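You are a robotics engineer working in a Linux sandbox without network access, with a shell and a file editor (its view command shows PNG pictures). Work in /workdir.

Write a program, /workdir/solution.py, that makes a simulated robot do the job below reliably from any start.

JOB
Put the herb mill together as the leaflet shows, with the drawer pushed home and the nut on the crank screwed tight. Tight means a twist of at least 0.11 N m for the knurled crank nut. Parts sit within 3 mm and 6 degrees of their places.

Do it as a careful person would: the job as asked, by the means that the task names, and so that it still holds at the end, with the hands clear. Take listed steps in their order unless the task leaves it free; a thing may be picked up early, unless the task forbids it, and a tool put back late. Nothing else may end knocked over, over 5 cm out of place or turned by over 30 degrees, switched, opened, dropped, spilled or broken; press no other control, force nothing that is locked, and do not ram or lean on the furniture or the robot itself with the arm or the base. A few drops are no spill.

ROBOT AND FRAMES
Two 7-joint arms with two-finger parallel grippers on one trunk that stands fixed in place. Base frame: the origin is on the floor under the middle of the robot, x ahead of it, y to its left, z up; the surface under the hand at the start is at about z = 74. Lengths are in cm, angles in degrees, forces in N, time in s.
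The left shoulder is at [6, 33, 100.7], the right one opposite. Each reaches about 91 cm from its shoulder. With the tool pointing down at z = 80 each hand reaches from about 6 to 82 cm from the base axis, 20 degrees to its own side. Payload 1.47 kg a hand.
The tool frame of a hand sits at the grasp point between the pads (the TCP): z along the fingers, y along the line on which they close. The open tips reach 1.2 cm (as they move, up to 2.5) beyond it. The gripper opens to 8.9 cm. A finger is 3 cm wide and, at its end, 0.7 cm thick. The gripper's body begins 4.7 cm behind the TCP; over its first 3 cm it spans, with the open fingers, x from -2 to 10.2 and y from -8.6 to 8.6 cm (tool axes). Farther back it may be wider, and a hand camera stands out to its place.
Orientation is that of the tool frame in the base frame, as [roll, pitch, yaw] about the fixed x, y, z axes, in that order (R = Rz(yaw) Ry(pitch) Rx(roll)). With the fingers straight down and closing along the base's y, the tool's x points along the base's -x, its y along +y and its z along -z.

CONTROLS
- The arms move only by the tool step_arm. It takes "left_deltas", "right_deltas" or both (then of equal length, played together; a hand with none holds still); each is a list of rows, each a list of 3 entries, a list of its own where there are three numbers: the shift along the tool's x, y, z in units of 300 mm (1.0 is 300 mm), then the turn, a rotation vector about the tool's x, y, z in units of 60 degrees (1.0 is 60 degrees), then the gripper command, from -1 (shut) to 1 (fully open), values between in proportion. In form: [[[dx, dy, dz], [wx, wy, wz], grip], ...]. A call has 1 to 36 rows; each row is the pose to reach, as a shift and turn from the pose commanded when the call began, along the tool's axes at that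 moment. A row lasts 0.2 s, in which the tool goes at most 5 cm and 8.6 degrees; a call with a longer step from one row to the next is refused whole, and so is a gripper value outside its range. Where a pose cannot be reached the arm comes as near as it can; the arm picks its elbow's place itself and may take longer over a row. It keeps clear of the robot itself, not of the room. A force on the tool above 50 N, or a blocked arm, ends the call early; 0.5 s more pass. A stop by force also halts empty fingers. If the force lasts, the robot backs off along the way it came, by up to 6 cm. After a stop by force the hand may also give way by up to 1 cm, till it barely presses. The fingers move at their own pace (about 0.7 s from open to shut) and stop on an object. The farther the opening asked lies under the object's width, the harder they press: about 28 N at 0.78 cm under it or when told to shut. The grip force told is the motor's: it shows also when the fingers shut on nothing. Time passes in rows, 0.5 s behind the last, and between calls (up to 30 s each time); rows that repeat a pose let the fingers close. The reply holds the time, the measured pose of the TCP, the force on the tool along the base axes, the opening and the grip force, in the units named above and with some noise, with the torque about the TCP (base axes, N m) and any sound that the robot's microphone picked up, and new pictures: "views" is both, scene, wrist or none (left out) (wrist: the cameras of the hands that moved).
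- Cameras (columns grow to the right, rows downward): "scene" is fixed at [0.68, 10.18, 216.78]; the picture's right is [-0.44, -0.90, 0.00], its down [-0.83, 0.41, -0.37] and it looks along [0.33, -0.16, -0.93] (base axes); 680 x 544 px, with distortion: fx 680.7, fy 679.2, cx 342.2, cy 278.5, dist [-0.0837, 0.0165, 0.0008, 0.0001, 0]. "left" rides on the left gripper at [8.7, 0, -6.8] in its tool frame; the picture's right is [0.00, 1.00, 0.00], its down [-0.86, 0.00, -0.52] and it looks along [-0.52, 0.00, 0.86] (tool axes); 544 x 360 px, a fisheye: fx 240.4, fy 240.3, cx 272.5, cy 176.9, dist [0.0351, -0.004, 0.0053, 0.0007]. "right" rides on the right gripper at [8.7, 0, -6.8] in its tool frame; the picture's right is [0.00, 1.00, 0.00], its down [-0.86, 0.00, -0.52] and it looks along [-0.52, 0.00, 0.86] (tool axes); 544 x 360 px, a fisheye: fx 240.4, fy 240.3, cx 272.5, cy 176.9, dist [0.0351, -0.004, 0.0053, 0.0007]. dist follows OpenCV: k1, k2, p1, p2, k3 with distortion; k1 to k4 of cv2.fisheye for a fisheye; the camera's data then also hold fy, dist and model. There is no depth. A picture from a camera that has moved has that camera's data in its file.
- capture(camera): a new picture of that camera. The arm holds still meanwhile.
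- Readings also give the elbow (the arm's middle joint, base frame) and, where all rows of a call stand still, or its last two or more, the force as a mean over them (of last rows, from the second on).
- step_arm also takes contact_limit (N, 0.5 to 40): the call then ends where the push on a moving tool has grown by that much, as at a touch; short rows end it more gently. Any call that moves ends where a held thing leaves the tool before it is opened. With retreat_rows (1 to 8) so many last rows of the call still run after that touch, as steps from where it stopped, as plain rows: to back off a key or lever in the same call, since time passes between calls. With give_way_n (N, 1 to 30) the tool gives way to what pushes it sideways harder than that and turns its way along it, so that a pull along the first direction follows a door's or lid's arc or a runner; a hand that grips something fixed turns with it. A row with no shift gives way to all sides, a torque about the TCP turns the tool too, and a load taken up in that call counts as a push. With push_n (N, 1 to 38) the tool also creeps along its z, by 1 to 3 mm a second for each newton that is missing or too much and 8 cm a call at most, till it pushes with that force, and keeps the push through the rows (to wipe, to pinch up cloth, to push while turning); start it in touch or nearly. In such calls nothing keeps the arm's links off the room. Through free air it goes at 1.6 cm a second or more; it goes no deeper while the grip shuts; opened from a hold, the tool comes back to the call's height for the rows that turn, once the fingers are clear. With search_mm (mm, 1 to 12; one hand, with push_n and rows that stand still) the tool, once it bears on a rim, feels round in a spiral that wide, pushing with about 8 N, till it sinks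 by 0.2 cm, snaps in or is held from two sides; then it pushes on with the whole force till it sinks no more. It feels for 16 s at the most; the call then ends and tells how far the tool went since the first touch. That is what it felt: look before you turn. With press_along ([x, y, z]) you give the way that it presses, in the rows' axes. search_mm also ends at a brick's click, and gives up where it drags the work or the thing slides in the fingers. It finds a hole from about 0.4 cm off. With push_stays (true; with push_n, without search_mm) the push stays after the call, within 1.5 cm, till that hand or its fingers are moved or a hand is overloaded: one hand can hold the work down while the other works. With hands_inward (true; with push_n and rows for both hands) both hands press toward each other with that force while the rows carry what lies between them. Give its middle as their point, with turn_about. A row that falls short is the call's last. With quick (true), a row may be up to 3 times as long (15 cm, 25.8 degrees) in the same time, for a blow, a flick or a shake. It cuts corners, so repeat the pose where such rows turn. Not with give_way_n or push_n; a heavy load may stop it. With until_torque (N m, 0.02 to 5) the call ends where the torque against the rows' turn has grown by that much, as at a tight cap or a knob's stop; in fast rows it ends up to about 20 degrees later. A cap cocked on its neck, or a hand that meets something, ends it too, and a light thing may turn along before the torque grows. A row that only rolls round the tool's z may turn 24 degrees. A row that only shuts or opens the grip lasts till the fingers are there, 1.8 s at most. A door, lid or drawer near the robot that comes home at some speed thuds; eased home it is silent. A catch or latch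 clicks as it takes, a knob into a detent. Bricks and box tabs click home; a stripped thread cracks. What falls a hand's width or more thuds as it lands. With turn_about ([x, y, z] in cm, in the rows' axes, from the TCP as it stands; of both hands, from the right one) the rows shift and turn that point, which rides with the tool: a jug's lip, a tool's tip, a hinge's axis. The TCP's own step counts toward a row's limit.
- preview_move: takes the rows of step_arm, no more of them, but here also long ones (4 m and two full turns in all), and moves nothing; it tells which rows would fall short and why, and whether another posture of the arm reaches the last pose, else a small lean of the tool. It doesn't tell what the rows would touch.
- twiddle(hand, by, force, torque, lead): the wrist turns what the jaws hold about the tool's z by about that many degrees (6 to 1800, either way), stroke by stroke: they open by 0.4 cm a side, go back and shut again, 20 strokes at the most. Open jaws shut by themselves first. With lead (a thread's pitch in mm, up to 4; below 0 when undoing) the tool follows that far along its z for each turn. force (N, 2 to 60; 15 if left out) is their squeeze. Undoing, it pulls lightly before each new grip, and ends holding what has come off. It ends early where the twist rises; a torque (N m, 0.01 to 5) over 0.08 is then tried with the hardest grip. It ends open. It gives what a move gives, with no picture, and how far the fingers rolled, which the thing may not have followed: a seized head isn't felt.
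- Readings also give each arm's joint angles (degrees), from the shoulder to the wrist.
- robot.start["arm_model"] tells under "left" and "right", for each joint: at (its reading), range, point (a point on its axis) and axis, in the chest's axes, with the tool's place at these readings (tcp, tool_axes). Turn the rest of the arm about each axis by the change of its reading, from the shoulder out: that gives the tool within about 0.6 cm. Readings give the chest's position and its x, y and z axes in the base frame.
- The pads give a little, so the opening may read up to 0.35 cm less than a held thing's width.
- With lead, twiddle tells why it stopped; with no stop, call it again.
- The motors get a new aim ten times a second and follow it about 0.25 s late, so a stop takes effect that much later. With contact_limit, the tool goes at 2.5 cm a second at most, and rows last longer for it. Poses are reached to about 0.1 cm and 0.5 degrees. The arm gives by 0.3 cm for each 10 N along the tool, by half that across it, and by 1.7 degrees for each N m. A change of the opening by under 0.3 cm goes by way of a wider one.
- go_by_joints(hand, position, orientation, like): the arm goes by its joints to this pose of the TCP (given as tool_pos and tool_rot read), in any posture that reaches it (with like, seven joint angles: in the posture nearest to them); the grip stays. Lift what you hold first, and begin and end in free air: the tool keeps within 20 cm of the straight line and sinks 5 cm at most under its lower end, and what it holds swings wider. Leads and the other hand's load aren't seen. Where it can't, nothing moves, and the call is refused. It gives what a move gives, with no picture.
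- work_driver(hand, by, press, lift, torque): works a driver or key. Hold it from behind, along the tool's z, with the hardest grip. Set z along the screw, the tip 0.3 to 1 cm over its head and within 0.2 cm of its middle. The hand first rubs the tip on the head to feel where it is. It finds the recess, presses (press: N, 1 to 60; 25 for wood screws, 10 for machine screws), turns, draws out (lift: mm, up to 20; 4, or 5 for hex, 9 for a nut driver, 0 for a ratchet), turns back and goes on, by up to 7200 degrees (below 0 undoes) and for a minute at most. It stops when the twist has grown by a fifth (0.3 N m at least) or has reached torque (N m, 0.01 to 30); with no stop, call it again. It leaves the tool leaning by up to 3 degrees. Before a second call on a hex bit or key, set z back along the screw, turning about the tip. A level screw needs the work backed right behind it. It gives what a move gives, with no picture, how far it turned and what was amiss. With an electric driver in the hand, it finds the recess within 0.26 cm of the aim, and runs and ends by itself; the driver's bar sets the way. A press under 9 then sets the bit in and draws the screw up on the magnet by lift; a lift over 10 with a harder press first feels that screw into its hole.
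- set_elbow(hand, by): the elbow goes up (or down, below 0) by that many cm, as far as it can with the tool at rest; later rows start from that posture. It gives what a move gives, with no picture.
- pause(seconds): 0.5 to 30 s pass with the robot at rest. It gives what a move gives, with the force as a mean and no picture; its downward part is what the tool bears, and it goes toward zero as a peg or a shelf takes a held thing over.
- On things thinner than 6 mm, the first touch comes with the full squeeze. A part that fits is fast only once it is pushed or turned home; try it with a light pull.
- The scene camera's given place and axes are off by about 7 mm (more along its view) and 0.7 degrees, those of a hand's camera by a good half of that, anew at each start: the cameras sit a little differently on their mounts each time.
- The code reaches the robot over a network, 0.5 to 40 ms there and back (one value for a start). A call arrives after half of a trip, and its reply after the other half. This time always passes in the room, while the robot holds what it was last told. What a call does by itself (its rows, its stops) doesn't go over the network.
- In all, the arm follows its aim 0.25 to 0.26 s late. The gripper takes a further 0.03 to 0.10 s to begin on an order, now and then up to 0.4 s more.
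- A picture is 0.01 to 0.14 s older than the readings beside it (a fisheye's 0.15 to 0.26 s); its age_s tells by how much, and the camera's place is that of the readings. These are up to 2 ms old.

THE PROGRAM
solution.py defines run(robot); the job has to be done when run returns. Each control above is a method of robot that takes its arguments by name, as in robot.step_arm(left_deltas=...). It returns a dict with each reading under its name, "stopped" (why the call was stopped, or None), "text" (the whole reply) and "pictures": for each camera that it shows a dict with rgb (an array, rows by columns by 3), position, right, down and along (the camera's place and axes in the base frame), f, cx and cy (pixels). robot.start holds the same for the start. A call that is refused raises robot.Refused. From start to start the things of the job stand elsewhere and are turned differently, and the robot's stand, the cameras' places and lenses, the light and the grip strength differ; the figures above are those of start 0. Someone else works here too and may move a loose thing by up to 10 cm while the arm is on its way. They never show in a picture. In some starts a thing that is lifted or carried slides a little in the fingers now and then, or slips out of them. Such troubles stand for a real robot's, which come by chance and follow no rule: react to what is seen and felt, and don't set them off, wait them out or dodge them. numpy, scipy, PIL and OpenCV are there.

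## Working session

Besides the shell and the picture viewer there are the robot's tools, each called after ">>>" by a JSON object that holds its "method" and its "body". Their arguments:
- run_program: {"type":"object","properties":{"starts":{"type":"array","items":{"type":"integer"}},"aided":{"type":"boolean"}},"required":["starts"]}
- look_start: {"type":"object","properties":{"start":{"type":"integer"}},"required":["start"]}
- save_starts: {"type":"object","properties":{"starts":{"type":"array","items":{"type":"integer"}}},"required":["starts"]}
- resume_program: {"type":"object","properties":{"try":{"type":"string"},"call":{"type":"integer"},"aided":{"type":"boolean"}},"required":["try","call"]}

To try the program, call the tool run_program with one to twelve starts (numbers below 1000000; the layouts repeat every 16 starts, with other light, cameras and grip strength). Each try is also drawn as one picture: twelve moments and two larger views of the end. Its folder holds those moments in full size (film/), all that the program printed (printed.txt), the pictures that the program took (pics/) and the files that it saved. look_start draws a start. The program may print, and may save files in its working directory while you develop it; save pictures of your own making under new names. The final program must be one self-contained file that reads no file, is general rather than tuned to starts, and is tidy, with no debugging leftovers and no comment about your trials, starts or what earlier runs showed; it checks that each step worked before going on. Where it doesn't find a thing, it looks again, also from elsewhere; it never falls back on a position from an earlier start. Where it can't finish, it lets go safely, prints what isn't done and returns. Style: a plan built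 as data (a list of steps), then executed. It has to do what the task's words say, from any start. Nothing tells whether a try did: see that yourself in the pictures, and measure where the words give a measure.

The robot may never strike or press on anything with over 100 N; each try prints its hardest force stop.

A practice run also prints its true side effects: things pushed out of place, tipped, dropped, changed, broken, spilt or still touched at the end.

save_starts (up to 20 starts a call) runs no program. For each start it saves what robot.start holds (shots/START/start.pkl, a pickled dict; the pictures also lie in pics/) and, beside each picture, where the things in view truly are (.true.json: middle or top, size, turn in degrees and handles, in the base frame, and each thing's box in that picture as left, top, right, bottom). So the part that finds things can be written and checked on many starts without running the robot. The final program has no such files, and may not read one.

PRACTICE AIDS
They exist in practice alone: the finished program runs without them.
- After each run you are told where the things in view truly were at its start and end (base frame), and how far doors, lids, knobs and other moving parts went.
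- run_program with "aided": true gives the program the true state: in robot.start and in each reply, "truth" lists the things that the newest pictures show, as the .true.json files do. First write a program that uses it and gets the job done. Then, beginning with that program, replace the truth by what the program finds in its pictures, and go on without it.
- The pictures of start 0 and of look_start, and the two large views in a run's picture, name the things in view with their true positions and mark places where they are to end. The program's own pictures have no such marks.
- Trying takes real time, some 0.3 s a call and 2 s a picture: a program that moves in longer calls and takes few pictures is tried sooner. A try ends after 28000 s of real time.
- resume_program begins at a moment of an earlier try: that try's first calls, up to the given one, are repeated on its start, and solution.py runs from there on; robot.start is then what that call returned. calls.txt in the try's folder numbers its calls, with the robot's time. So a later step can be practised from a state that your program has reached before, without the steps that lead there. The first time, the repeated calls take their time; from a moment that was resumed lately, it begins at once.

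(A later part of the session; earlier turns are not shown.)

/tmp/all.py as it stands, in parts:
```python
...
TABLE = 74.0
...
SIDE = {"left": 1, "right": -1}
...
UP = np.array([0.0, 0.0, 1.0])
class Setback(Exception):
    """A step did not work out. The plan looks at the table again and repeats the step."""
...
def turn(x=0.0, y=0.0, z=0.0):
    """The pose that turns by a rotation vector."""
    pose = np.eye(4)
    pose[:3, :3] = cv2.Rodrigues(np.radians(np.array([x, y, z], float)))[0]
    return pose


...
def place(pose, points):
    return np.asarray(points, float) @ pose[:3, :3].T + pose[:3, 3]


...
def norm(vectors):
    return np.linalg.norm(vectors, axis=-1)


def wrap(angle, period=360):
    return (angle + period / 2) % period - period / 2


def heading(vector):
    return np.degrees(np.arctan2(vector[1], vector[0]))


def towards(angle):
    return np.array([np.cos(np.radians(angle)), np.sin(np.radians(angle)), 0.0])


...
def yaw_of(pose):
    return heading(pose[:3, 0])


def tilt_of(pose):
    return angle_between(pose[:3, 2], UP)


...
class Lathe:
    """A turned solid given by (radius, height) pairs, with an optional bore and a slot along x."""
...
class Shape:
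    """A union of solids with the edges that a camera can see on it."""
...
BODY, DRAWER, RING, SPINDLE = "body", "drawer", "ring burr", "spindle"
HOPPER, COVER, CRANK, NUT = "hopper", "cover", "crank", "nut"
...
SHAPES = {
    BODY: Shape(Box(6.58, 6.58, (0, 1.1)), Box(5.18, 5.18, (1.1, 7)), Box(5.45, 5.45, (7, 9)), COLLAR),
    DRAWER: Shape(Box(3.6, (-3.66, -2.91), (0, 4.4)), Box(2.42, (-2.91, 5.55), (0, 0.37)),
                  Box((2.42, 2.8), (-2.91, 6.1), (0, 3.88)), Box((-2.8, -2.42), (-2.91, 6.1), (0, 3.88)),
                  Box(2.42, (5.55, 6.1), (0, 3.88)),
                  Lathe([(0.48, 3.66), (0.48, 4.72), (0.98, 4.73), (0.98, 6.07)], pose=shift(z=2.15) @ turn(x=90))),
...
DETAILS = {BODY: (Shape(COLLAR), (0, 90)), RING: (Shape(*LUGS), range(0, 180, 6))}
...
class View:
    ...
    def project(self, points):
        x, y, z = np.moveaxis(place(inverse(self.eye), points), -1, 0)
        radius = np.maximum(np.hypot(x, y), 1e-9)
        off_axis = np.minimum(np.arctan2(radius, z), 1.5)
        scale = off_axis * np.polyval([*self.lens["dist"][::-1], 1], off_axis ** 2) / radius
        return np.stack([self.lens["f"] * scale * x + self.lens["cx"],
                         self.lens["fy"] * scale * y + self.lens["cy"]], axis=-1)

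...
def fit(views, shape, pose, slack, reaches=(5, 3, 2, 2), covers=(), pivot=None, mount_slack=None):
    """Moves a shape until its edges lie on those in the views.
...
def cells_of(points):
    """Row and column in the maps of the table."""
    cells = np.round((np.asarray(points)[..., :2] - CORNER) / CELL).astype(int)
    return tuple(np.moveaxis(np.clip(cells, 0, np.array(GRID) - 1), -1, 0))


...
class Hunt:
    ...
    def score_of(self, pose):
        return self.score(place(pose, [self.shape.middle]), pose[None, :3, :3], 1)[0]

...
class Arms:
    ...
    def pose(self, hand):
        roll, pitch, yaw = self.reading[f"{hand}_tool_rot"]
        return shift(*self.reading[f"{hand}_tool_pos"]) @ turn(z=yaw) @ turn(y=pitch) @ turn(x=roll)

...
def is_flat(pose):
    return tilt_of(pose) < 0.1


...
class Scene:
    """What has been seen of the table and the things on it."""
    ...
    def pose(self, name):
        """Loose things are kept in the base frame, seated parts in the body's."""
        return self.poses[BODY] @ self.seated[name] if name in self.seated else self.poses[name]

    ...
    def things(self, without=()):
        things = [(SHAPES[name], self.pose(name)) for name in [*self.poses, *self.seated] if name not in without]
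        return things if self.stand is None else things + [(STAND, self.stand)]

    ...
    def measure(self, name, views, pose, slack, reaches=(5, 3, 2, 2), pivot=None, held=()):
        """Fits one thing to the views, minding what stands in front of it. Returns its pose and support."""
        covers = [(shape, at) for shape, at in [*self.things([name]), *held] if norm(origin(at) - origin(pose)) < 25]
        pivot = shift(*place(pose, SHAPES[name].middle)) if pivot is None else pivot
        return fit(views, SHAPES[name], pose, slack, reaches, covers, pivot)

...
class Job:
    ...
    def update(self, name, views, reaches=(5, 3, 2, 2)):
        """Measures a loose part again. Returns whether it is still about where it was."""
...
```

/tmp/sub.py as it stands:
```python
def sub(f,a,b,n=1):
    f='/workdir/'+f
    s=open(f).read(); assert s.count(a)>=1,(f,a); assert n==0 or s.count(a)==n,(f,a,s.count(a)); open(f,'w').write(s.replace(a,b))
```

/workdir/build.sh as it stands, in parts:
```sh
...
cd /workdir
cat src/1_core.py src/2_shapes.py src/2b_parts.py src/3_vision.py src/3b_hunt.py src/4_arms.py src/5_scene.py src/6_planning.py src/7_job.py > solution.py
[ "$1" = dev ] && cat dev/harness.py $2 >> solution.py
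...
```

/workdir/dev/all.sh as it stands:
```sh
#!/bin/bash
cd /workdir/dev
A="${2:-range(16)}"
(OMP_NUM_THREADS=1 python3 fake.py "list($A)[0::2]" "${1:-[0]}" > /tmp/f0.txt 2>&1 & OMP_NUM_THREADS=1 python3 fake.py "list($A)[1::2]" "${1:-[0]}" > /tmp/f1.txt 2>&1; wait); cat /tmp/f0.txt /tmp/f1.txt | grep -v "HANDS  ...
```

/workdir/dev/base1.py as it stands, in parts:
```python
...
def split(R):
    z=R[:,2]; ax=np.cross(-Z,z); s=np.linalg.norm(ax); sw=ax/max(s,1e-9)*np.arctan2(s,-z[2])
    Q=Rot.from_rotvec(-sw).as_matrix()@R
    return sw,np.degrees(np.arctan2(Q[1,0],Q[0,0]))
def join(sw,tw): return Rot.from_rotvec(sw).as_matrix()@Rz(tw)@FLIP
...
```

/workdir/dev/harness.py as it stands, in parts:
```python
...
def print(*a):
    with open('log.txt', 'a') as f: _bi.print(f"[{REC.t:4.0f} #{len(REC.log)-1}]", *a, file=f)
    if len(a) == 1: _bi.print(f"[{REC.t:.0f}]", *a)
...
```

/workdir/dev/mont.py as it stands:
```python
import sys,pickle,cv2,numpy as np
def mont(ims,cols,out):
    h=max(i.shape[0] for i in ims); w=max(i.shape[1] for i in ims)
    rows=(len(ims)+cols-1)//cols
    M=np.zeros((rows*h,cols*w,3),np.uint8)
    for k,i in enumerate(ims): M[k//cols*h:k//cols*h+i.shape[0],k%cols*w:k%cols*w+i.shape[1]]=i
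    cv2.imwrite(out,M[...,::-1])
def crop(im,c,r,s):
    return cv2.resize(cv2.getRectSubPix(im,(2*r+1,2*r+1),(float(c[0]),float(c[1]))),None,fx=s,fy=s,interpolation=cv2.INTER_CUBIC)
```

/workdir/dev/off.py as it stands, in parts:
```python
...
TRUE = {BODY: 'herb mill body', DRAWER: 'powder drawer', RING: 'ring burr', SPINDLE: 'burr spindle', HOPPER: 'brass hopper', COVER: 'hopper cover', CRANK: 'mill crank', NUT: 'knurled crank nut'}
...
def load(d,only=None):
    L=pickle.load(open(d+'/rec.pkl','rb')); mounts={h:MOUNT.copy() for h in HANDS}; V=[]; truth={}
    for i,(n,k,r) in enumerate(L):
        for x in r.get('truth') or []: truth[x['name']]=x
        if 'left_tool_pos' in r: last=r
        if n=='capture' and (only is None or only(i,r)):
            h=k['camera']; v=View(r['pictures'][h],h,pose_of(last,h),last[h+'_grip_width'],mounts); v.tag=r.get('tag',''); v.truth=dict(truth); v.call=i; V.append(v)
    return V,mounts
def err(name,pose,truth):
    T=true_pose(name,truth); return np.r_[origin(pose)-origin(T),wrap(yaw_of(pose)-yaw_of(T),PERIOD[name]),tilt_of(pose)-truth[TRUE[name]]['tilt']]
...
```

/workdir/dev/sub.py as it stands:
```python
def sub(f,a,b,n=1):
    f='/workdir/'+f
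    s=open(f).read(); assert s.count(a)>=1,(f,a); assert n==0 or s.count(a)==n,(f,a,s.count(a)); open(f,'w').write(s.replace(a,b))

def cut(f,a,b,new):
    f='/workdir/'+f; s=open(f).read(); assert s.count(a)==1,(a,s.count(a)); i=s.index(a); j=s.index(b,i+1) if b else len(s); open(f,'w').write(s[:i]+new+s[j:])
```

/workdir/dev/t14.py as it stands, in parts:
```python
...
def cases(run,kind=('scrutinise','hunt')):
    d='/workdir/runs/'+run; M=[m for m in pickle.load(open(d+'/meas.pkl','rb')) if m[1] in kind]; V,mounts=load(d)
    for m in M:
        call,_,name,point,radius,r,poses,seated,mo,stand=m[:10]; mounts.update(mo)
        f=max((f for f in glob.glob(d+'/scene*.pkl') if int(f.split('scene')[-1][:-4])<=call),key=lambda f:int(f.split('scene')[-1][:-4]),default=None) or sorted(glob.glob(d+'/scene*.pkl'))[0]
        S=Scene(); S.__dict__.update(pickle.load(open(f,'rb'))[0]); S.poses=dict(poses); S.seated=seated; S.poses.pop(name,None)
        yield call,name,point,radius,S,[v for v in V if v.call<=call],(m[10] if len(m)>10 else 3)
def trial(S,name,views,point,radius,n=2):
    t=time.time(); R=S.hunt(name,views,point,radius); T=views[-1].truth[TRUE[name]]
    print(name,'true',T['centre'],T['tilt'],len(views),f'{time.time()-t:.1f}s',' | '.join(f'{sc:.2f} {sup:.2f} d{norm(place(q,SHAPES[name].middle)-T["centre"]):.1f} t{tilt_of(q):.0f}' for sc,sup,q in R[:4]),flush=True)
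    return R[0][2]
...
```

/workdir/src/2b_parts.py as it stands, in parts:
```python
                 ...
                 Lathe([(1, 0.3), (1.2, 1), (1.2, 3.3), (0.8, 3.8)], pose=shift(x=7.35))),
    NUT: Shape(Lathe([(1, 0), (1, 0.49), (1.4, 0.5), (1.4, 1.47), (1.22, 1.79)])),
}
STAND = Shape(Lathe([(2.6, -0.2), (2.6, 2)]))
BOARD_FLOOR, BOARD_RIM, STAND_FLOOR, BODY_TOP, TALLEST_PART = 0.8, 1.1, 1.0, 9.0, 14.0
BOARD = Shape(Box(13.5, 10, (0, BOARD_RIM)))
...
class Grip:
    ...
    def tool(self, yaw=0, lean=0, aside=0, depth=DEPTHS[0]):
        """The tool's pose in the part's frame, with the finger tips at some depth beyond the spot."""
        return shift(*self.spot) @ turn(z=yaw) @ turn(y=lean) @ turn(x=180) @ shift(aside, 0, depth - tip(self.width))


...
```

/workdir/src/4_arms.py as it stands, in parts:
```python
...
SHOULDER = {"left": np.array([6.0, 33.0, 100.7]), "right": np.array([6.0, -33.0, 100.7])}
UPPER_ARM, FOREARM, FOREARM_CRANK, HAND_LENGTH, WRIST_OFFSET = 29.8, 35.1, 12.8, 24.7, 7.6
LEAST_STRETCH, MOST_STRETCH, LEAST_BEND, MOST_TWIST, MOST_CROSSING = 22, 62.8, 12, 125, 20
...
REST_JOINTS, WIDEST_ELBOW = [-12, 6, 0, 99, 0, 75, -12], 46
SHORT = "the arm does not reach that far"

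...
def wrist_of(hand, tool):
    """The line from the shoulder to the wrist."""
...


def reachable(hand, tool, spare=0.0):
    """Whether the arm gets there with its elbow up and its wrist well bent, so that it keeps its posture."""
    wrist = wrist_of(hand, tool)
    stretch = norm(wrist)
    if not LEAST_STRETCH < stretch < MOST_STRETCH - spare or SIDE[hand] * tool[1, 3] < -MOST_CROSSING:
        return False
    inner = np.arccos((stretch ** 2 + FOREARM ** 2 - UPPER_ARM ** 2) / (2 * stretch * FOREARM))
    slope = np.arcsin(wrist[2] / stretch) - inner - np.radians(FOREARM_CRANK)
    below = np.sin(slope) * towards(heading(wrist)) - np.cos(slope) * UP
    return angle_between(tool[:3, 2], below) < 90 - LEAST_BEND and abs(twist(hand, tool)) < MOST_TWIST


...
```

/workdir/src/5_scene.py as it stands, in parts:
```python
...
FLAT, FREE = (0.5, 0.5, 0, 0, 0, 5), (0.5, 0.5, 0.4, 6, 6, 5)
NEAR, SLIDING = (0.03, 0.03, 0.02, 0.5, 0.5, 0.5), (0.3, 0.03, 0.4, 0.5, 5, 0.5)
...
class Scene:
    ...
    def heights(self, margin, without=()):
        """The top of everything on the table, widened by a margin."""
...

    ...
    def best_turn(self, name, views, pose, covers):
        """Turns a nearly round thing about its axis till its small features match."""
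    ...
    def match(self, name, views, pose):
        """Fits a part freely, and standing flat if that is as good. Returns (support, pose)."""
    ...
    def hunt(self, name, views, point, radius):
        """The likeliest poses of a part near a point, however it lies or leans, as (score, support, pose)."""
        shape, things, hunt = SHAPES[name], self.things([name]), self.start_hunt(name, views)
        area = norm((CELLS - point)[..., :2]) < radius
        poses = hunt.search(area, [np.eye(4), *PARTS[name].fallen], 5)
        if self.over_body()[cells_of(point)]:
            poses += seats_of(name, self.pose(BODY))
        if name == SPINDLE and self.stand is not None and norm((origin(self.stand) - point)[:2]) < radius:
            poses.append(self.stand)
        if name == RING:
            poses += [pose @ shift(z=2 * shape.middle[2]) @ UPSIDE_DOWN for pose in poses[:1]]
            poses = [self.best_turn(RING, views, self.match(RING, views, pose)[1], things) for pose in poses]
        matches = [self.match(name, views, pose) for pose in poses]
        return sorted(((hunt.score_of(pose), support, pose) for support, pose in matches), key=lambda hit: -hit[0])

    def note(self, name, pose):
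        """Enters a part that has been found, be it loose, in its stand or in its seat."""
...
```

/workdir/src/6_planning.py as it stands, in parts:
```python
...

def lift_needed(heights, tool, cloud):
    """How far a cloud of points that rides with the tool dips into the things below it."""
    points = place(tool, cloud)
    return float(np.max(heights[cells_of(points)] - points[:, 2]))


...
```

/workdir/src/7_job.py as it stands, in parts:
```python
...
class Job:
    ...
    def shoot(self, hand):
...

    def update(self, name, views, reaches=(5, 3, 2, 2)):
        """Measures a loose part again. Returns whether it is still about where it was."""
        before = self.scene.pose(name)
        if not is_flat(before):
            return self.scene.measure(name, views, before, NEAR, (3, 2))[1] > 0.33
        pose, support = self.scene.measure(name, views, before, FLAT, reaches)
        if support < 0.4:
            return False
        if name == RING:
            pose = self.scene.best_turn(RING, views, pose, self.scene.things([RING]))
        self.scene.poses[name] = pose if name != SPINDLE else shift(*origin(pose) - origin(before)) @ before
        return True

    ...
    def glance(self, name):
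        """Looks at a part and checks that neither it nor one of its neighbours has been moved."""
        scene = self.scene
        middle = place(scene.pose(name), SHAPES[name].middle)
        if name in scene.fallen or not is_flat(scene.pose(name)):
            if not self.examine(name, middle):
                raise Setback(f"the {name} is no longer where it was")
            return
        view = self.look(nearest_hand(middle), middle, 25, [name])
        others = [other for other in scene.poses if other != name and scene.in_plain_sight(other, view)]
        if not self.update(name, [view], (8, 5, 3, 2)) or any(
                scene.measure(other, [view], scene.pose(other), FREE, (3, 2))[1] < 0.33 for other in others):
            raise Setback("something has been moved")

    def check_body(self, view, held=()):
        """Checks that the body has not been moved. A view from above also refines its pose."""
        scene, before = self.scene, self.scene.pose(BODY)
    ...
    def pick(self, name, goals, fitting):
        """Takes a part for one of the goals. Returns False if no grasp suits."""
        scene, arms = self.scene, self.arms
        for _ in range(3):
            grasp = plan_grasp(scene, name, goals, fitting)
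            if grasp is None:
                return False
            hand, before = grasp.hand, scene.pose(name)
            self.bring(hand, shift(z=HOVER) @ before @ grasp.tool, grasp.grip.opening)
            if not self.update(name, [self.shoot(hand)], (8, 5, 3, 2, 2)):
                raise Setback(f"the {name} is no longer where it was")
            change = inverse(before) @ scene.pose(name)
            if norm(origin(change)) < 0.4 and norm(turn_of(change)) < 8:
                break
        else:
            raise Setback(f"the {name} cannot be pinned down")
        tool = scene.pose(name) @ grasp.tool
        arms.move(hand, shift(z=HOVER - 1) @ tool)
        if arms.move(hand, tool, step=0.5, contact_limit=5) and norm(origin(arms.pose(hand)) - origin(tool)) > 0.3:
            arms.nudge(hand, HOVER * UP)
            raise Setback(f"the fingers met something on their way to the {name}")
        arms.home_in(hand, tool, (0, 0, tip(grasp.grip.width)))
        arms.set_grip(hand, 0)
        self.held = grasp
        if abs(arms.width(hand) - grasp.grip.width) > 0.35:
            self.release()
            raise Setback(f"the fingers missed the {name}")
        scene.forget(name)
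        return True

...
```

```bash
cd /workdir/dev && ls ../runs | sed 's/_.*//' | uniq -c && df -h /workdir | tail -1 && cat > t23.py <<'EOF'
from off import *
for d in sorted(glob.glob('/workdir/runs/0[12][019]_start*')):
    if not os.path.exists(d+'/meas.pkl') or d.split('/')[-1][:3] not in ('019','020','021'): continue
    M=pickle.load(open(d+'/meas.pkl','rb'))
    H=[m for m in M if m[1]=='hunt']; U=[m for m in M if m[1]=='update' and m[2]==RING and is_flat(m[3])]; C=[m for m in M if m[1]=='check_in_hand' and m[2]==NUT]
    calls={m[0] for m in H+U+C}
    V,mounts=load(d,lambda i,r:i in calls); V={v.call:v for v in V}; mounts.update(M[-1][8])
    def scene(m):
        S=Scene(); S.poses=dict(m[6]); S.seated=dict(m[7]); S.stand=m[9]; return S
    for m in H:
        if m[0] not in V or not m[5]: continue
        T=V[m[0]].truth[TRUE[m[2]]]; out=[]
        for k in (0,0.5,1):
            sc,sup,q=max(m[5],key=lambda h:h[0]+k*h[1]); out.append((round(sc,2),round(sup,2),round(norm(place(q,SHAPES[m[2]].middle)-T['centre']),1),round(tilt_of(q))))
        if any(abs(o[3]-out[0][3])>10 or abs(o[2]-out[0][2])>.5 for o in out): print('HUNT',d[-12:],m[0],m[2],'true tilt',T['tilt'],[tuple(map(float,o)) for o in out])
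    row=[]
    for m in U:
        v=V[m[0]]; S=scene(m); pose=m[5][0]; detail,turns=DETAILS[RING]
        if m[5][1]<.4: continue
        p,sup=max((fit([v],detail,pose@turn(z=by),(0,0,0,0,0,3),(2,),[*S.things([RING]),(SHAPES[RING],pose@turn(z=by))],pose) for by in turns),key=lambda t:t[1])
        row.append(f"{v.tag.split('/')[-2][:2]} {sup:.2f}:{err(RING,p,v.truth)[3]:.0f}")
    print('RING',d[-12:],' '.join(row))
    row=[]
    for c in sorted({m[0] for m in C}):
        m=[m for m in C if m[0]==c][0]; v=V[c]; S=scene(m)
        if CRANK not in S.seated: continue
        p,sup=S.measure(CRANK,[v],S.pose(CRANK),(0.15,0.15,0.2,2,8,6),pivot=S.pose(CRANK),held=[(SHAPES[NUT],m[3])])
        row.append(f"{sup:.2f} rel{wrap(yaw_of(p)-yaw_of(v.tool)):.0f} z{v.truth[TRUE[CRANK]]['centre'][2]}")
    print('CRANK',d[-12:],' '.join(row),flush=True)
EOF
python3 t23.py > /tmp/t23.txt 2>&1; grep HUNT /tmp/t23.txt; grep RING /tmp/t23.txt; grep CRANK /tmp/t23.txt; grep -A5 Trace /tmp/t23.txt
```

```text
      1 002
      1 003
      1 004
      1 005
      1 006
      1 007
      3 008
     12 009
      1 010
      4 012
      8 013
      8 014
      4 015
      8 016
      1 017
      4 018
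      4 019
     12 020
     12 021
/dev/vda        252G  6.6G   75G   9% /
HUNT s/019_start0 214 spindle true tilt 0 [(0.0, 0.0, 43.4, 95.0), (-0.0, 0.52, 44.3, 99.0), (-0.0, 0.52, 44.3, 99.0)]
HUNT s/019_start0 234 spindle true tilt 0 [(0.0, 0.21, 2.2, 170.0), (-0.02, 0.27, 1.9, 3.0), (-0.02, 0.27, 1.9, 3.0)]
HUNT s/019_start0 261 spindle true tilt 0 [(0.0, 0.12, 51.6, 101.0), (0.0, 0.41, 57.2, 107.0), (0.0, 0.41, 57.2, 107.0)]
HUNT s/019_start0 297 spindle true tilt 0 [(0.04, 0.2, 40.6, 62.0), (0.04, 0.2, 40.6, 62.0), (0.04, 0.21, 39.4, 48.0)]
HUNT s/019_start0 309 spindle true tilt 0 [(0.01, 0.17, 2.7, 165.0), (0.0, 0.19, 13.9, 134.0), (-0.02, 0.23, 2.0, 3.0)]
HUNT s/019_start0 324 spindle true tilt 0 [(-0.0, 0.0, 19.1, 140.0), (-0.01, 0.25, 18.2, 143.0), (-0.01, 0.25, 18.2, 143.0)]
HUNT s/019_start0 345 spindle true tilt 0 [(0.0, 0.0, 43.4, 94.0), (-0.01, 0.39, 46.8, 103.0), (-0.01, 0.39, 46.8, 103.0)]
HUNT s/019_start0 351 spindle true tilt 0 [(0.01, 0.23, 43.5, 88.0), (0.0, 0.3, 44.9, 96.0), (0.0, 0.3, 44.9, 96.0)]
HUNT s/019_start0 427 spindle true tilt 0 [(0.12, 0.21, 38.7, 105.0), (0.11, 0.22, 39.6, 98.0), (0.11, 0.22, 39.6, 98.0)]
HUNT s/019_start0 479 spindle true tilt 0 [(0.0, 0.0, 43.0, 88.0), (0.0, 0.08, 44.2, 93.0), (0.0, 0.08, 44.2, 93.0)]
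HUNT s/019_start0 513 spindle true tilt 0 [(0.02, 0.07, 3.2, 179.0), (-0.02, 0.41, 1.6, 6.0), (-0.02, 0.41, 1.6, 6.0)]
HUNT s/019_start0 519 spindle true tilt 0 [(0.0, 0.36, 2.2, 179.0), (-0.0, 0.46, 1.4, 7.0), (-0.0, 0.46, 1.4, 7.0)]
HUNT s/019_start0 567 spindle true tilt 0 [(-0.0, 0.2, 13.6, 138.0), (-0.01, 0.23, 15.0, 42.0), (-0.01, 0.23, 15.0, 42.0)]
HUNT s/019_start0 582 spindle true tilt 0 [(0.04, 0.27, 1.5, 14.0), (0.04, 0.27, 1.5, 14.0), (-0.01, 0.34, 18.5, 145.0)]
HUNT s/019_start0 676 spindle true tilt 0 [(0.21, 0.21, 56.8, 63.0), (0.2, 0.22, 56.2, 58.0), (0.2, 0.22, 56.2, 58.0)]
HUNT s/019_start0 702 spindle true tilt 0 [(0.0, 0.12, 19.2, 156.0), (-0.02, 0.17, 20.0, 24.0), (-0.02, 0.17, 20.0, 24.0)]
HUNT s/019_start0 710 spindle true tilt 0 [(-0.01, 0.11, 2.9, 178.0), (-0.02, 0.32, 18.6, 141.0), (-0.02, 0.32, 18.6, 141.0)]
HUNT s/019_start0 728 spindle true tilt 0 [(0.18, 0.24, 37.9, 105.0), (0.18, 0.24, 37.9, 105.0), (0.15, 0.27, 38.3, 73.0)]
HUNT s/019_start0 748 spindle true tilt 0 [(0.0, 0.0, 40.0, 91.0), (0.0, 0.48, 43.0, 108.0), (0.0, 0.48, 43.0, 108.0)]
HUNT s/019_start0 821 spindle true tilt 0 [(0.23, 0.21, 56.9, 74.0), (0.22, 0.23, 54.1, 69.0), (0.22, 0.23, 54.1, 69.0)]
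HUNT s/019_start0 854 spindle true tilt 0 [(-0.0, 0.26, 19.9, 142.0), (-0.01, 0.32, 2.0, 4.0), (-0.01, 0.32, 2.0, 4.0)]
HUNT s/019_start0 866 spindle true tilt 0 [(0.11, 0.19, 40.0, 101.0), (0.11, 0.19, 40.0, 101.0), (0.1, 0.2, 40.7, 98.0)]
HUNT /019_start12 438 crank true tilt 90 [(0.48, 0.53, 0.1, 100.0), (0.48, 0.53, 0.1, 100.0), (0.43, 0.61, 0.1, 89.0)]
HUNT /019_start12 624 nut true tilt 0 [(0.61, 0.64, 0.1, 169.0), (0.53, 0.83, 0.0, 0.0), (0.53, 0.83, 0.0, 0.0)]
HUNT s/019_start3 462 hopper true tilt 0 [(0.06, 0.2, 32.1, 86.0), (0.06, 0.2, 32.1, 86.0), (0.05, 0.22, 32.4, 100.0)]
HUNT s/019_start3 678 crank true tilt 9 [(0.1, 0.15, 26.8, 86.0), (0.09, 0.22, 26.2, 91.0), (0.09, 0.22, 26.2, 91.0)]
HUNT s/019_start3 690 crank true tilt 9 [(0.05, 0.21, 27.1, 103.0), (0.04, 0.32, 29.1, 88.0), (0.04, 0.32, 29.1, 88.0)]
HUNT s/019_start3 712 crank true tilt 9 [(0.13, 0.39, 0.3, 4.0), (0.13, 0.39, 0.3, 4.0), (0.08, 0.46, 3.3, 166.0)]
HUNT s/019_start3 832 nut true tilt 0 [(0.62, 0.63, 0.1, 168.0), (0.61, 0.82, 0.0, 0.0), (0.61, 0.82, 0.0, 0.0)]
HUNT s/019_start9 641 nut true tilt 180 [(0.62, 0.6, 0.1, 159.0), (0.62, 0.6, 0.1, 159.0), (0.51, 0.75, 0.1, 3.0)]
HUNT s/019_start9 647 nut true tilt 180 [(0.64, 0.63, 0.2, 176.0), (0.58, 0.75, 0.0, 6.0), (0.58, 0.75, 0.0, 6.0)]
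HUNT s/019_start9 677 nut true tilt 180 [(0.62, 0.56, 0.2, 152.0), (0.62, 0.56, 0.2, 152.0), (0.54, 0.67, 0.1, 0.0)]
HUNT s/019_start9 683 nut true tilt 180 [(0.6, 0.59, 0.1, 160.0), (0.6, 0.59, 0.1, 160.0), (0.55, 0.69, 0.1, 0.0)]
HUNT 021_start126 306 nut true tilt 0 [(0.69, 0.64, 0.2, 168.0), (0.64, 0.83, 0.0, 0.0), (0.64, 0.83, 0.0, 0.0)]
HUNT 021_start126 312 nut true tilt 0 [(0.65, 0.55, 0.2, 166.0), (0.62, 0.83, 0.0, 0.0), (0.62, 0.83, 0.0, 0.0)]
HUNT 021_start136 315 nut true tilt 0 [(0.63, 0.58, 0.1, 167.0), (0.58, 0.79, 0.0, 0.0), (0.58, 0.79, 0.0, 0.0)]
HUNT 021_start146 341 nut true tilt 0 [(0.62, 0.63, 0.2, 166.0), (0.58, 0.83, 0.0, 0.0), (0.58, 0.83, 0.0, 0.0)]
HUNT 021_start146 347 nut true tilt 0 [(0.64, 0.56, 0.3, 164.0), (0.61, 0.82, 0.0, 0.0), (0.61, 0.82, 0.0, 0.0)]
RING s/019_start0 lo 0.69:-1 pi 0.74:-0 lo 0.94:-0 pi 0.78:-0
RING /019_start12 lo 0.96:0 pi 0.79:0 lo 0.97:-0 pi 0.77:0 lo 0.97:-0 pi 0.72:0
RING s/019_start3 lo 0.96:1 pi 0.72:1 lo 0.98:0 pi 0.63:0
RING s/019_start9 lo 0.92:-1 pi 0.55:-2 lo 0.76:1 pi 0.73:1 lo 0.94:-0 pi 0.64:-1
RING 020_start113 lo 0.96:0 pi 0.70:-1
RING 020_start114 lo 0.93:1 lo 0.94:0 pi 0.65:-0
RING 020_start115 lo 0.99:1 pi 0.66:1
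RING 020_start117 lo 0.98:-0 pi 0.66:-2 lo 0.98:-0 pi 0.57:-1 lo 0.96:-1 pi 0.72:-2
RING 020_start118 lo 0.95:-0 pi 0.74:-1
RING 020_start119 lo 0.91:0 pi 0.63:-1 lo 0.79:-1 pi 0.63:-1
RING 020_start120 lo 0.92:-1 pi 0.67:-1
RING 020_start121 lo 0.94:-1 pi 0.61:-2 lo 0.79:-0 pi 0.70:0
RING 020_start122 lo 0.71:-0 pi 0.69:1
RING 020_start123 lo 0.62:-1 pi 0.61:-1
RING 021_start124 lo 0.99:0 pi 0.85:0 lo 0.91:-0 pi 0.74:0
RING 021_start125 lo 0.95:-0 pi 0.73:1
RING 021_start126 lo 0.95:0 pi 0.69:0 lo 0.80:-1 pi 0.63:1
RING 021_start127 lo 0.93:-0 lo 0.95:0 pi 0.59:2
RING 021_start128 lo 0.85:-0 pi 0.78:1
RING 021_start130 lo 0.97:0 pi 0.68:-0
RING 021_start132 lo 0.88:0 pi 0.62:-1 lo 0.93:0 pi 0.63:1
RING 021_start133 lo 0.98:-1 pi 0.70:-2 lo 0.91:-0 pi 0.70:-2
RING 021_start136 lo 0.94:-0 pi 0.65:-1 lo 0.92:0 pi 0.81:1
RING 021_start139 lo 0.73:-1 pi 0.61:-1
RING 021_start146 lo 0.97:0 pi 0.74:-0
RING 021_start155 lo 0.70:-1 pi 0.65:-2 lo 0.74:-1 pi 0.68:-60 pi 0.43:-71 pi 0.53:-66 lo 0.95:-0 pi 0.77:-0
CRANK s/019_start0 
CRANK /019_start12 0.61 rel48 z93.2
CRANK s/019_start3 0.62 rel155 z93.2
CRANK s/019_start9 0.62 rel98 z93.2
CRANK 020_start113 0.67 rel90 z93.2
CRANK 020_start114 
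CRANK 020_start115 0.51 rel-35 z93.2
CRANK 020_start117 0.68 rel-111 z93.2
CRANK 020_start118 0.65 rel-38 z93.2
CRANK 020_start119 0.63 rel111 z93.2
CRANK 020_start120 0.43 rel-170 z93.2
CRANK 020_start121 0.71 rel167 z93.2
CRANK 020_start122 0.74 rel165 z93.2
CRANK 020_start123 0.45 rel-42 z93.2
CRANK 021_start124 0.71 rel160 z93.2
CRANK 021_start125 0.28 rel-106 z93.2
CRANK 021_start126 0.30 rel149 z75.2
CRANK 021_start127 0.62 rel-47 z93.2
CRANK 021_start128 0.46 rel-116 z93.2
CRANK 021_start130 0.66 rel77 z93.2
CRANK 021_start132 0.53 rel-110 z93.2
CRANK 021_start133 0.55 rel-110 z93.2
CRANK 021_start136 0.62 rel-129 z93.2
CRANK 021_start139 0.42 rel-142 z93.2
CRANK 021_start146 0.64 rel-99 z93.4
CRANK 021_start155 0.36 rel-111 z93.2
```

```bash
cd /workdir/dev && cat > t24.py <<'EOF'
from off import *
rows=[]
for run,c in (('019_start9',641),('019_start9',677),('021_start126',306),('021_start146',341)):
    d='/workdir/runs/'+run
    V,mounts=load(d,lambda i,r:c-8<i<=c); M=pickle.load(open(d+'/meas.pkl','rb')); mounts.update(M[-1][8]); ims=[]
    for v in V[-3:]:
        t=v.truth[TRUE[NUT]]; ctr=np.array(t['centre']); p=v.project(ctr[None])[0]
        im=cv2.resize(cv2.getRectSubPix(v.lens['rgb'],(50,50),tuple(map(float,p))),(250,250),interpolation=cv2.INTER_CUBIC); ims.append((255*(im/255.)**.7).astype(np.uint8))
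    print(t)
    rows.append(np.vstack(ims))
cv2.imwrite('/tmp/a.png',np.hstack(rows)[...,::-1])
EOF
python3 t24.py; sed -n 1,119p ../src/2_shapes.py
```

```text
{'name': 'knurled crank nut', 'centre': [54.3, -14.8, 74.9], 'size': [2.8, 2.8, 1.8], 'yaw': 178.0, 'tilt': 180, 'foot_top_z': [74.0, 75.8]}
{'name': 'knurled crank nut', 'centre': [54.3, -13.2, 74.9], 'size': [2.8, 2.8, 1.8], 'yaw': -65.0, 'tilt': 180, 'foot_top_z': [74.0, 75.8]}
{'name': 'knurled crank nut', 'centre': [60.6, -14.4, 75.7], 'size': [2.8, 2.8, 1.8], 'yaw': -122.0, 'tilt': 0, 'foot_top_z': [74.8, 76.6]}
{'name': 'knurled crank nut', 'centre': [41.0, -23.2, 74.9], 'size': [2.8, 2.8, 1.8], 'yaw': -90.0, 'tilt': 0, 'foot_top_z': [74.0, 75.8]}


# --------------------------------------------------------------------------------------- shapes

EDGE_SPACING = 0.3


def spread(length, least=3):
    """Evenly spaced fractions of a line or circle."""
    count = max(least, int(length / EDGE_SPACING))
    return (np.arange(count) + 0.5) / count


class Box:
    """A block given by its ranges along x, y and z; a single number stands for plus and minus that."""

    def __init__(self, x, y, z):
        self.low, self.high = np.array([(-v, v) if np.isscalar(v) else v for v in (x, y, z)], float).T

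    def holds(self, points, margin=0.0):
        return np.all((points > self.low - margin) & (points < self.high + margin), axis=-1)

    def corners(self):
        return np.array(list(product(*zip(self.low, self.high))))

    def creases(self):
        for axis, a, b in product(range(3), (self.low, self.high), (self.low, self.high)):
            length = (self.high - self.low)[axis]
            points = np.zeros((len(spread(length)), 3))
            points[:, axis] = self.low[axis] + length * spread(length)
            points[:, axis - 1], points[:, axis - 2] = a[axis - 1], b[axis - 2]
            yield points, np.tile(np.eye(3)[axis], (len(points), 1))

    def outlines(self, eye):
        return ()


class Lathe:
    """A turned solid given by (radius, height) pairs, with an optional bore and a slot along x."""

    def __init__(self, outer, bore=(), pose=np.eye(4), slot=0.0):
        self.outer, self.bore = np.array(outer, float), np.array(bore, float).reshape(-1, 2)
        self.pose, self.back, self.slot = pose, inverse(pose), slot

    def holds(self, points, margin=0.0):
        x, y, z = np.moveaxis(place(self.back, points), -1, 0)
        radius = np.hypot(x, y)
        inside = (z > self.outer[0, 1] - margin) & (z < self.outer[-1, 1] + margin)
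        inside &= radius < np.interp(z, self.outer[:, 1], self.outer[:, 0]) + margin
        if len(self.bore):
            inside &= radius > np.interp(z, self.bore[:, 1], self.bore[:, 0]) - margin
        return inside & (np.abs(y) >= self.slot - margin) if self.slot else inside

    def creases(self):
        for radius, z in np.vstack([self.outer, self.bore]):
            a = 2 * np.pi * spread(2 * np.pi * radius, least=16)
            points = np.c_[radius * np.cos(a), radius * np.sin(a), np.full_like(a, z)]
            along = np.c_[-np.sin(a), np.cos(a), 0 * a]
            kept = np.abs(points[:, 1]) >= self.slot
            yield place(self.pose, points[kept]), along[kept] @ self.pose[:3, :3].T

    def outlines(self, eye):
        """The lines at which the round sides turn away from an eye."""
        eye = place(self.back, eye)
        for (r0, z0), (r1, z1) in zip(self.outer, self.outer[1:]):
            if z1 - z0 < 0.3 or self.slot:
                continue
            cosine = (r0 + (r1 - r0) / (z1 - z0) * (eye[2] - z0)) / max(norm(eye[:2]), 1e-6)
            for side in (1, -1) if abs(cosine) < 1 else ():
                out = towards(heading(eye) + side * np.degrees(np.arccos(cosine)))
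                a, b = place(self.pose, [r0 * out + z0 * UP, r1 * out + z1 * UP])
                t = spread(z1 - z0)[:, None]
                yield a + t * (b - a), np.tile((b - a) / norm(b - a), (len(t), 1))


class Shape:
    """A union of solids with the edges that a camera can see on it."""
    RAY = np.r_[0.12:5:0.14, 5:16:0.45]

    def __init__(self, *solids):
        self.solids = solids
        points, along = (np.vstack(column) for column in zip(*(e for s in solids for e in s.creases())))
        across = np.cross(along, [0.53, 0.31, 0.79])
        across /= norm(across)[:, None]
        a = np.arange(16)[:, None, None] * np.pi / 8
        ring = points + 0.07 * (np.cos(a) * across + np.sin(a) * np.cross(along, across))
        filled = self.holds(ring).sum(axis=0)
        sharp = (filled > 1) & (filled < 15) & (np.abs(filled - 8) > 1)
        self.points, self.along = points[sharp], along[sharp]
        self.low, self.high = points.min(axis=0), points.max(axis=0)
        self.middle = (self.low + self.high) / 2

    def holds(self, points, margin=0.0):
        return np.any([solid.holds(points, margin) for solid in self.solids], axis=0)

    def edges(self, eye):
        lines = [(self.points, self.along)] + [e for solid in self.solids for e in solid.outlines(eye)]
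        return tuple(np.vstack(column) for column in zip(*lines))

    def hides(self, points, eye):
        """Which of the points this shape covers from an eye, all in the shape's own frame."""
        way = (eye - points) / norm(eye - points)[:, None]
        with np.errstate(divide="ignore", invalid="ignore"):
            walls = (np.array([self.low, self.high])[:, None] - points) / way
        enter, leave = np.maximum(walls.min(axis=0).max(axis=1), 0), walls.max(axis=0).min(axis=1)
        hidden = enter < np.minimum(leave, norm(eye - points))
        steps = self.RAY[self.RAY < norm(self.high - self.low)]
        rays = points[hidden, None] + way[hidden, None] * (enter[hidden, None] + steps)[..., None]
        hidden[hidden] = self.holds(rays, -0.03).any(axis=1)
        return hidden

    @lru_cache(maxsize=None)
    def skin(self, spacing):
        """Points all over the surface."""
        axes = [np.linspace(a + 0.01, b - 0.01, int((b - a) / spacing) + 2) for a, b in zip(self.low, self.high)]
        grid = np.stack(np.meshgrid(*axes, indexing="ij"), axis=-1)
        full = np.pad(self.holds(grid, 0.04), 1)
        buried = np.all([np.roll(full, by, axis) for by in (1, -1) for axis in range(3)], axis=0)
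        return grid[(full & ~buried)[1:-1, 1:-1, 1:-1]]
```

View /tmp/a.png

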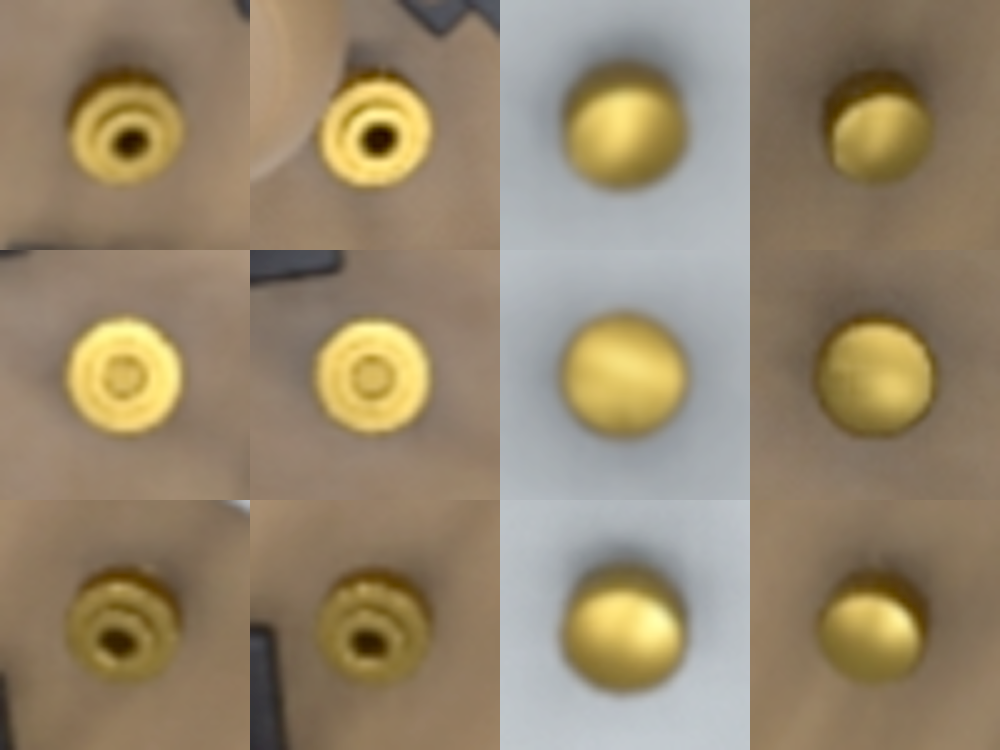

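```bash
cd /workdir/dev && python3 - <<'EOF'
from sub import *
sub('src/2b_parts.py',"NUT: Shape(Lathe([(1, 0), (1, 0.49), (1.4, 0.5), (1.4, 1.47), (1.22, 1.79)])),",
"NUT: Shape(Lathe([(1, 0), (1, 0.49), (1.4, 0.5), (1.4, 1.47), (1.22, 1.79)], [(0.46, 0), (0.46, 1.4), (0, 1.41)])),")
EOF
cat > t25.py <<'EOF'
from t14 import *
for d in sorted(glob.glob('/workdir/runs/0*_start*')):
    run=d.split('/')[-1]
    if run[:3] not in ('018','019','020','021') or not os.path.exists(d+'/meas.pkl'): continue
    if not any(m[1] in ('hunt','scrutinise') and m[2]==NUT for m in pickle.load(open(d+'/meas.pkl','rb'))): continue
    for call,name,point,radius,S,V,n in cases(run):
        if name==NUT and point is not None and norm((np.array(V[-1].truth[TRUE[name]]['centre'])-point)[:2])<radius:
            print(run,call,end=' '); trial(S,name,V[-n:],point,radius)
EOF
python3 t25.py
```

```text
019_start12 624 nut true [53.6, -9.4, 74.9] 0 3 6.6s 0.54 0.54 d0.1 t169 | 0.52 0.83 d0.0 t0 | 0.47 0.68 d0.1 t43 | 0.45 0.47 d0.7 t130
019_start12 630 nut true [53.6, -9.4, 74.9] 0 3 6.1s 0.60 0.51 d0.2 t128 | 0.55 0.52 d0.1 t163 | 0.53 0.82 d0.1 t0 | 0.48 0.67 d0.1 t55
019_start3 832 nut true [47.0, -0.7, 74.9] 0 3 5.6s 0.60 0.55 d0.2 t168 | 0.59 0.54 d0.3 t159 | 0.55 0.81 d0.1 t0 | 0.45 0.53 d0.3 t138
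019_start3 838 nut true [47.0, -0.7, 74.9] 0 3 3.7s 0.57 0.50 d0.2 t166 | 0.55 0.84 d0.1 t0 | 0.35 0.45 d0.4 t122 | 0.35 0.51 d0.6 t61
019_start9 641 nut true [54.3, -14.8, 74.9] 180 3 4.9s 0.63 0.67 d0.2 t175 | 0.50 0.54 d0.6 t148 | 0.49 0.74 d0.0 t0 | 0.47 0.68 d0.1 t48
019_start9 647 nut true [54.3, -14.8, 74.9] 180 3 3.6s 0.73 0.64 d0.2 t179 | 0.52 0.73 d0.0 t0 | 0.39 0.59 d0.3 t52 | 0.39 0.61 d0.1 t60
019_start9 677 nut true [54.3, -13.2, 74.9] 180 3 4.0s 0.65 0.60 d0.2 t175 | 0.51 0.49 d0.6 t144 | 0.45 0.47 d0.5 t145 | 0.44 0.69 d0.1 t0
019_start9 683 nut true [54.3, -13.2, 74.9] 180 3 4.3s 0.71 0.62 d0.2 t178 | 0.51 0.70 d0.1 t0 | 0.48 0.50 d0.5 t146 | 0.35 0.41 d0.8 t146
019_start9 702 nut true [45.4, -16.6, 75.4] 90 3 4.3s 0.46 0.63 d0.1 t89 | 0.40 0.51 d0.1 t86 | 0.35 0.55 d0.1 t37 | 0.32 0.40 d0.2 t166
021_start126 306 nut true [60.6, -14.4, 75.7] 0 3 4.7s 0.62 0.55 d0.2 t167 | 0.57 0.79 d0.0 t0 | 0.54 0.52 d0.4 t135 | 0.50 0.54 d0.2 t140
021_start126 312 nut true [60.6, -14.4, 75.7] 0 3 5.0s 0.58 0.72 d0.1 t45 | 0.55 0.83 d0.0 t0 | 0.53 0.44 d0.2 t175 | 0.51 0.42 d0.5 t128
021_start126 335 nut true [38.7, -7.3, 75.4] 90 3 6.2s 0.52 0.57 d0.1 t88 | 0.43 0.49 d0.3 t83 | 0.43 0.43 d0.2 t152 | 0.34 0.47 d0.3 t28
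021_start136 315 nut true [42.2, -8.7, 74.9] 0 3 5.5s 0.55 0.56 d0.1 t167 | 0.53 0.78 d0.0 t0 | 0.48 0.48 d0.2 t130 | 0.44 0.64 d0.1 t46
021_start136 321 nut true [42.2, -8.7, 74.9] 0 3 6.1s 0.54 0.53 d0.1 t165 | 0.52 0.82 d0.1 t0 | 0.41 0.66 d0.2 t49 | 0.37 0.42 d0.6 t119
021_start146 341 nut true [41.0, -23.2, 74.9] 0 3 3.7s 0.55 0.86 d0.0 t0 | 0.53 0.57 d0.3 t165 | 0.52 0.51 d0.5 t127 | 0.44 0.69 d0.1 t48
021_start146 347 nut true [41.0, -23.2, 74.9] 0 3 4.4s 0.54 0.82 d0.0 t0 | 0.43 0.50 d0.3 t165 | 0.43 0.44 d0.5 t126 | 0.34 0.50 d0.3 t69
021_start146 363 nut true [45.7, -15.4, 75.4] 90 3 5.2s 0.48 0.68 d0.1 t87 | 0.38 0.52 d0.2 t86 | 0.36 0.55 d0.1 t30 | 0.29 0.47 d0.2 t152
```

```bash
cd /workdir/dev && (./all.sh '[0]' > /tmp/before.txt; true) && python3 - <<'EOF'
from sub import *
sub('src/5_scene.py',"""        matches = [self.match(name, views, pose) for pose in poses]
        return sorted(((hunt.score_of(pose), support, pose) for support, pose in matches), key=lambda hit: -hit[0])
""","""        matches = [self.match(name, views, pose) for pose in poses]
        hits = [(hunt.score_of(pose), support, pose) for support, pose in matches]
        return sorted(hits, key=lambda hit: -hit[0] * hit[1])
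""")
sub('src/7_job.py',"""        if name == RING:
            pose = self.scene.best_turn(RING, views, pose, self.scene.things([RING]))
""","")
sub('src/7_job.py',"""            raise Setback("something has been moved")
""","""            raise Setback("something has been moved")
        if name == RING:
            scene.poses[RING] = scene.best_turn(RING, [view], scene.pose(RING), scene.things([RING]))
""")
sub('src/7_job.py','def update(self, name, views, reaches=(5, 3, 2, 2)):','def update(self, name, view):')
sub('src/7_job.py','return self.scene.measure(name, views, before, NEAR, (3, 2))[1] > 0.33','return self.scene.measure(name, [view], before, NEAR, (3, 2))[1] > 0.33')
sub('src/7_job.py','pose, support = self.scene.measure(name, views, before, FLAT, reaches)','pose, support = self.scene.measure(name, [view], before, FLAT, (8, 5, 3, 2, 2))')
sub('src/7_job.py','self.update(name, [view], (8, 5, 3, 2))','self.update(name, view)')
sub('src/7_job.py','self.update(name, [self.shoot(hand)], (8, 5, 3, 2, 2))','self.update(name, self.shoot(hand))')

sub('src/4_arms.py','''def reachable(hand, tool, spare=0.0):''','''def forearm_slope(wrist):
    """How steeply, in radians, the line from the raised elbow to the wrist rises."""
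    stretch = norm(wrist)
    inner = np.arccos(min((stretch ** 2 + FOREARM ** 2 - UPPER_ARM ** 2) / (2 * stretch * FOREARM), 1))
    return np.arcsin(wrist[2] / stretch) - inner


def forearm_of(hand, tool):
    """Points all over the underside of the forearm. They fan out because the elbow may swing aside."""
    wrist = wrist_of(hand, tool)
    slope, ahead = forearm_slope(wrist), heading(wrist)
    axes = np.array([np.cos(slope) * towards(ahead) + np.sin(slope) * UP, towards(ahead + 90), UP])
    return SHOULDER[hand] + wrist + UNDERSIDE @ axes


def reachable(hand, tool, spare=0.0):''')
sub('src/4_arms.py','''    stretch = norm(wrist)
    if not LEAST_STRETCH < stretch < MOST_STRETCH - spare or SIDE[hand] * tool[1, 3] < -MOST_CROSSING:
        return False
    inner = np.arccos((stretch ** 2 + FOREARM ** 2 - UPPER_ARM ** 2) / (2 * stretch * FOREARM))
    slope = np.arcsin(wrist[2] / stretch) - inner - np.radians(FOREARM_CRANK)
''','''    if not LEAST_STRETCH < norm(wrist) < MOST_STRETCH - spare or SIDE[hand] * tool[1, 3] < -MOST_CROSSING:
        return False
    slope = forearm_slope(wrist) - np.radians(FOREARM_CRANK)
''')
sub('src/4_arms.py','''SHORT = "the arm''','''UNDERSIDE = np.array([(-back, (5 + back / 5) * side, 2 * side ** 2 - 5.5)
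                      for back in range(-4, 25) for side in np.linspace(-1, 1, 15)])
SHORT = "the arm''')
sub('src/6_planning.py','''def lift_needed(heights, tool, cloud):
    """How far a cloud of points that rides with the tool dips into the things below it."""
    points = place(tool, cloud)
    return float(np.max(heights[cells_of(points)] - points[:, 2]))
''','''def dip(heights, points):
    """How far some points lie under the top of the things on the table."""
    return float(np.max(heights[cells_of(points)] - points[:, 2]))


def lift_needed(heights, hand, tool, cloud):
    """How far the forearm, or a cloud of points that rides with the tool, dips into the things below it."""
    forearm = forearm_of(hand, tool)
    return dip(heights, np.vstack([place(tool, cloud), forearm[forearm[:, 2] < TABLE + TALLEST_MILL + 3]]))
''')
sub('src/2b_parts.py','BOARD_FLOOR, BOARD_RIM, STAND_FLOOR, BODY_TOP, TALLEST_PART = 0.8, 1.1, 1.0, 9.0, 14.0','BOARD_FLOOR, BOARD_RIM, STAND_FLOOR, BODY_TOP, TALLEST_PART, TALLEST_MILL = 0.8, 1.1, 1.0, 9.0, 14.0, 22.0')
EOF
grep -n "lift_needed" ../src/*.py *.py; cat /tmp/before.txt
```

```text
../src/6_planning.py:18:def lift_needed(heights, hand, tool, cloud):
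../src/6_planning.py:34:        needs = np.maximum(levels + [lift_needed(heights, pose, cloud) + TRAVEL_GAP for pose in poses], floors)
../src/6_planning.py:58:        if reachable(hand, tool) and lift_needed(heights, tool, hand_cloud(FULL_OPENING)) < -TRAVEL_GAP:
../src/6_planning.py:60:            if lift_needed(screens, np.eye(4), sight) < 0:
../src/6_planning.py:114:            and all(lift_needed(heights, pose @ tool, hand_cloud(grip.opening)) < -0.05 for pose in poses))
../src/6_planning.py:155:        if key not in seen and all(lift_needed(around[margin], at, hand_cloud(width)) < -0.05 for width in widths):
../src/6_planning.py:248:            if (floor + rise + 0.4 < in_line[:, 2].max(initial=0) and lift_needed(everything, start, fingers) < 0
../src/6_planning.py:249:                    and all(lift_needed(others, pose, fingers) < 0 for pose in between(start, end, 1, 8))):
../src/6_planning.py:283:                and all(lift_needed(heights, pose, hand_cloud(PUSH_OPENING)) < 0 for pose in track)):
../src/7_job.py:109:                rise = lift_needed(heights, goal, hand_cloud(FULL_OPENING)) + TRAVEL_GAP
../src/7_job.py:454:            if all(reachable(hand, pose) and lift_needed(heights, pose, cloud) < 0 for pose in (start, end)):
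t9.py:14:        print(hand,round(cost),round(twist(hand,at)),round(tilt_of(turn(x=180)@at)),[round(max(lift_needed(around[m],at,hand_cloud(w)) for w in (5,2.8)),2) for m in around])
L0 s0 t=564 calls=223 pics=57 cpu=24 err=0.07 crank=4 site=(47,0) sep=1 pushR10 dra~L draL rinR spiL hopR covR craR nutR
L2 s0 t=559 calls=226 pics=58 cpu=33 err=0.07 crank=4 site=(51,5) sep=1 cra~L pushL9 dra~L draR rinL spiL hopR covR craL nutR
L4 s0 t=506 calls=208 pics=51 cpu=31 err=0.07 crank=4 site=(59,-4) sep=2 rin~R dra~R8 draL rinL spiL hopR covR craR nutR
L6 s0 t=514 calls=209 pics=53 cpu=22 err=0.07 crank=3 site=(54,-3) sep=2 dra~L draR rin~L16 rinL spiL hopL covR craR nutR
L8 s0 t=518 calls=211 pics=51 cpu=21 err=0.07 crank=4 site=(43,10) sep=1 dra~L draR rinL spiL hopL covR craL nut~R16 nutR
L10 s0 t=542 calls=218 pics=57 cpu=23 err=0.07 crank=4 site=(51,9) sep=1 hop~L pushL9 draL rinL spiL hopR covR craR nutR
L12 s0 t=525 calls=214 pics=52 cpu=26 err=0.07 crank=4 site=(45,-0) sep=1 draL rin~L8 rinL spiL hopR covR cra~R craR nutR
L14 s0 t=620 calls=252 pics=65 cpu=40 err=0.07 crank=4 site=(51,10) sep=1 dra~L cra~L pushL19 draL rin~L16 rinL spiL hopR cov~R16 covR craR nutR
L1 s0 t=623 calls=245 pics=63 cpu=36 err=0.07 crank=4 site=(57,0) sep=2 pushR12 draL rin~L24 rinL spiL hopR cov~R8 covR cra~R16 craL nutR
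L3 s0 t=498 calls=207 pics=51 cpu=25 err=0.07 crank=4 site=(58,-1) sep=2 hop~R draL rinL spiL hopL covR cra~L8 craR nutR
L5 s0 t=564 calls=226 pics=58 cpu=26 err=0.07 crank=4 site=(51,9) sep=1 pushL10 draL rin~L8 rinL spiL hopR cov~L8 covR craL nutR
L7 s0 t=629 calls=256 pics=63 cpu=34 err=0.07 crank=4 site=(53,7) sep=1 rin~L cra~L pushL21 draL rinL spiL hopR cov~L24 covR craR nut~R8 nutR
L9 s0 t=543 calls=220 pics=57 cpu=23 err=0.07 crank=4 site=(57,-1) sep=2 rin~R pushR9 draL rinL spiL hopR covR craR nutR
L11 s0 t=554 calls=224 pics=60 cpu=28 err=0.07 crank=4 site=(55,-4) sep=2 pushR12 draL rin~L16 rinL spiL hopR covR cra~R craR nutR
L13 s0 t=590 calls=234 pics=62 cpu=38 err=0.07 crank=4 site=(55,3) sep=2 cra~L pushL18 draL rin~L8 rinL spiL hop~R24 hopR covR craL nutR
L15 s0 t=537 calls=212 pics=55 cpu=23 err=0.07 crank=4 site=(47,13) sep=1 pushL9 draL rinL spiL hopR covR craR nutR
```

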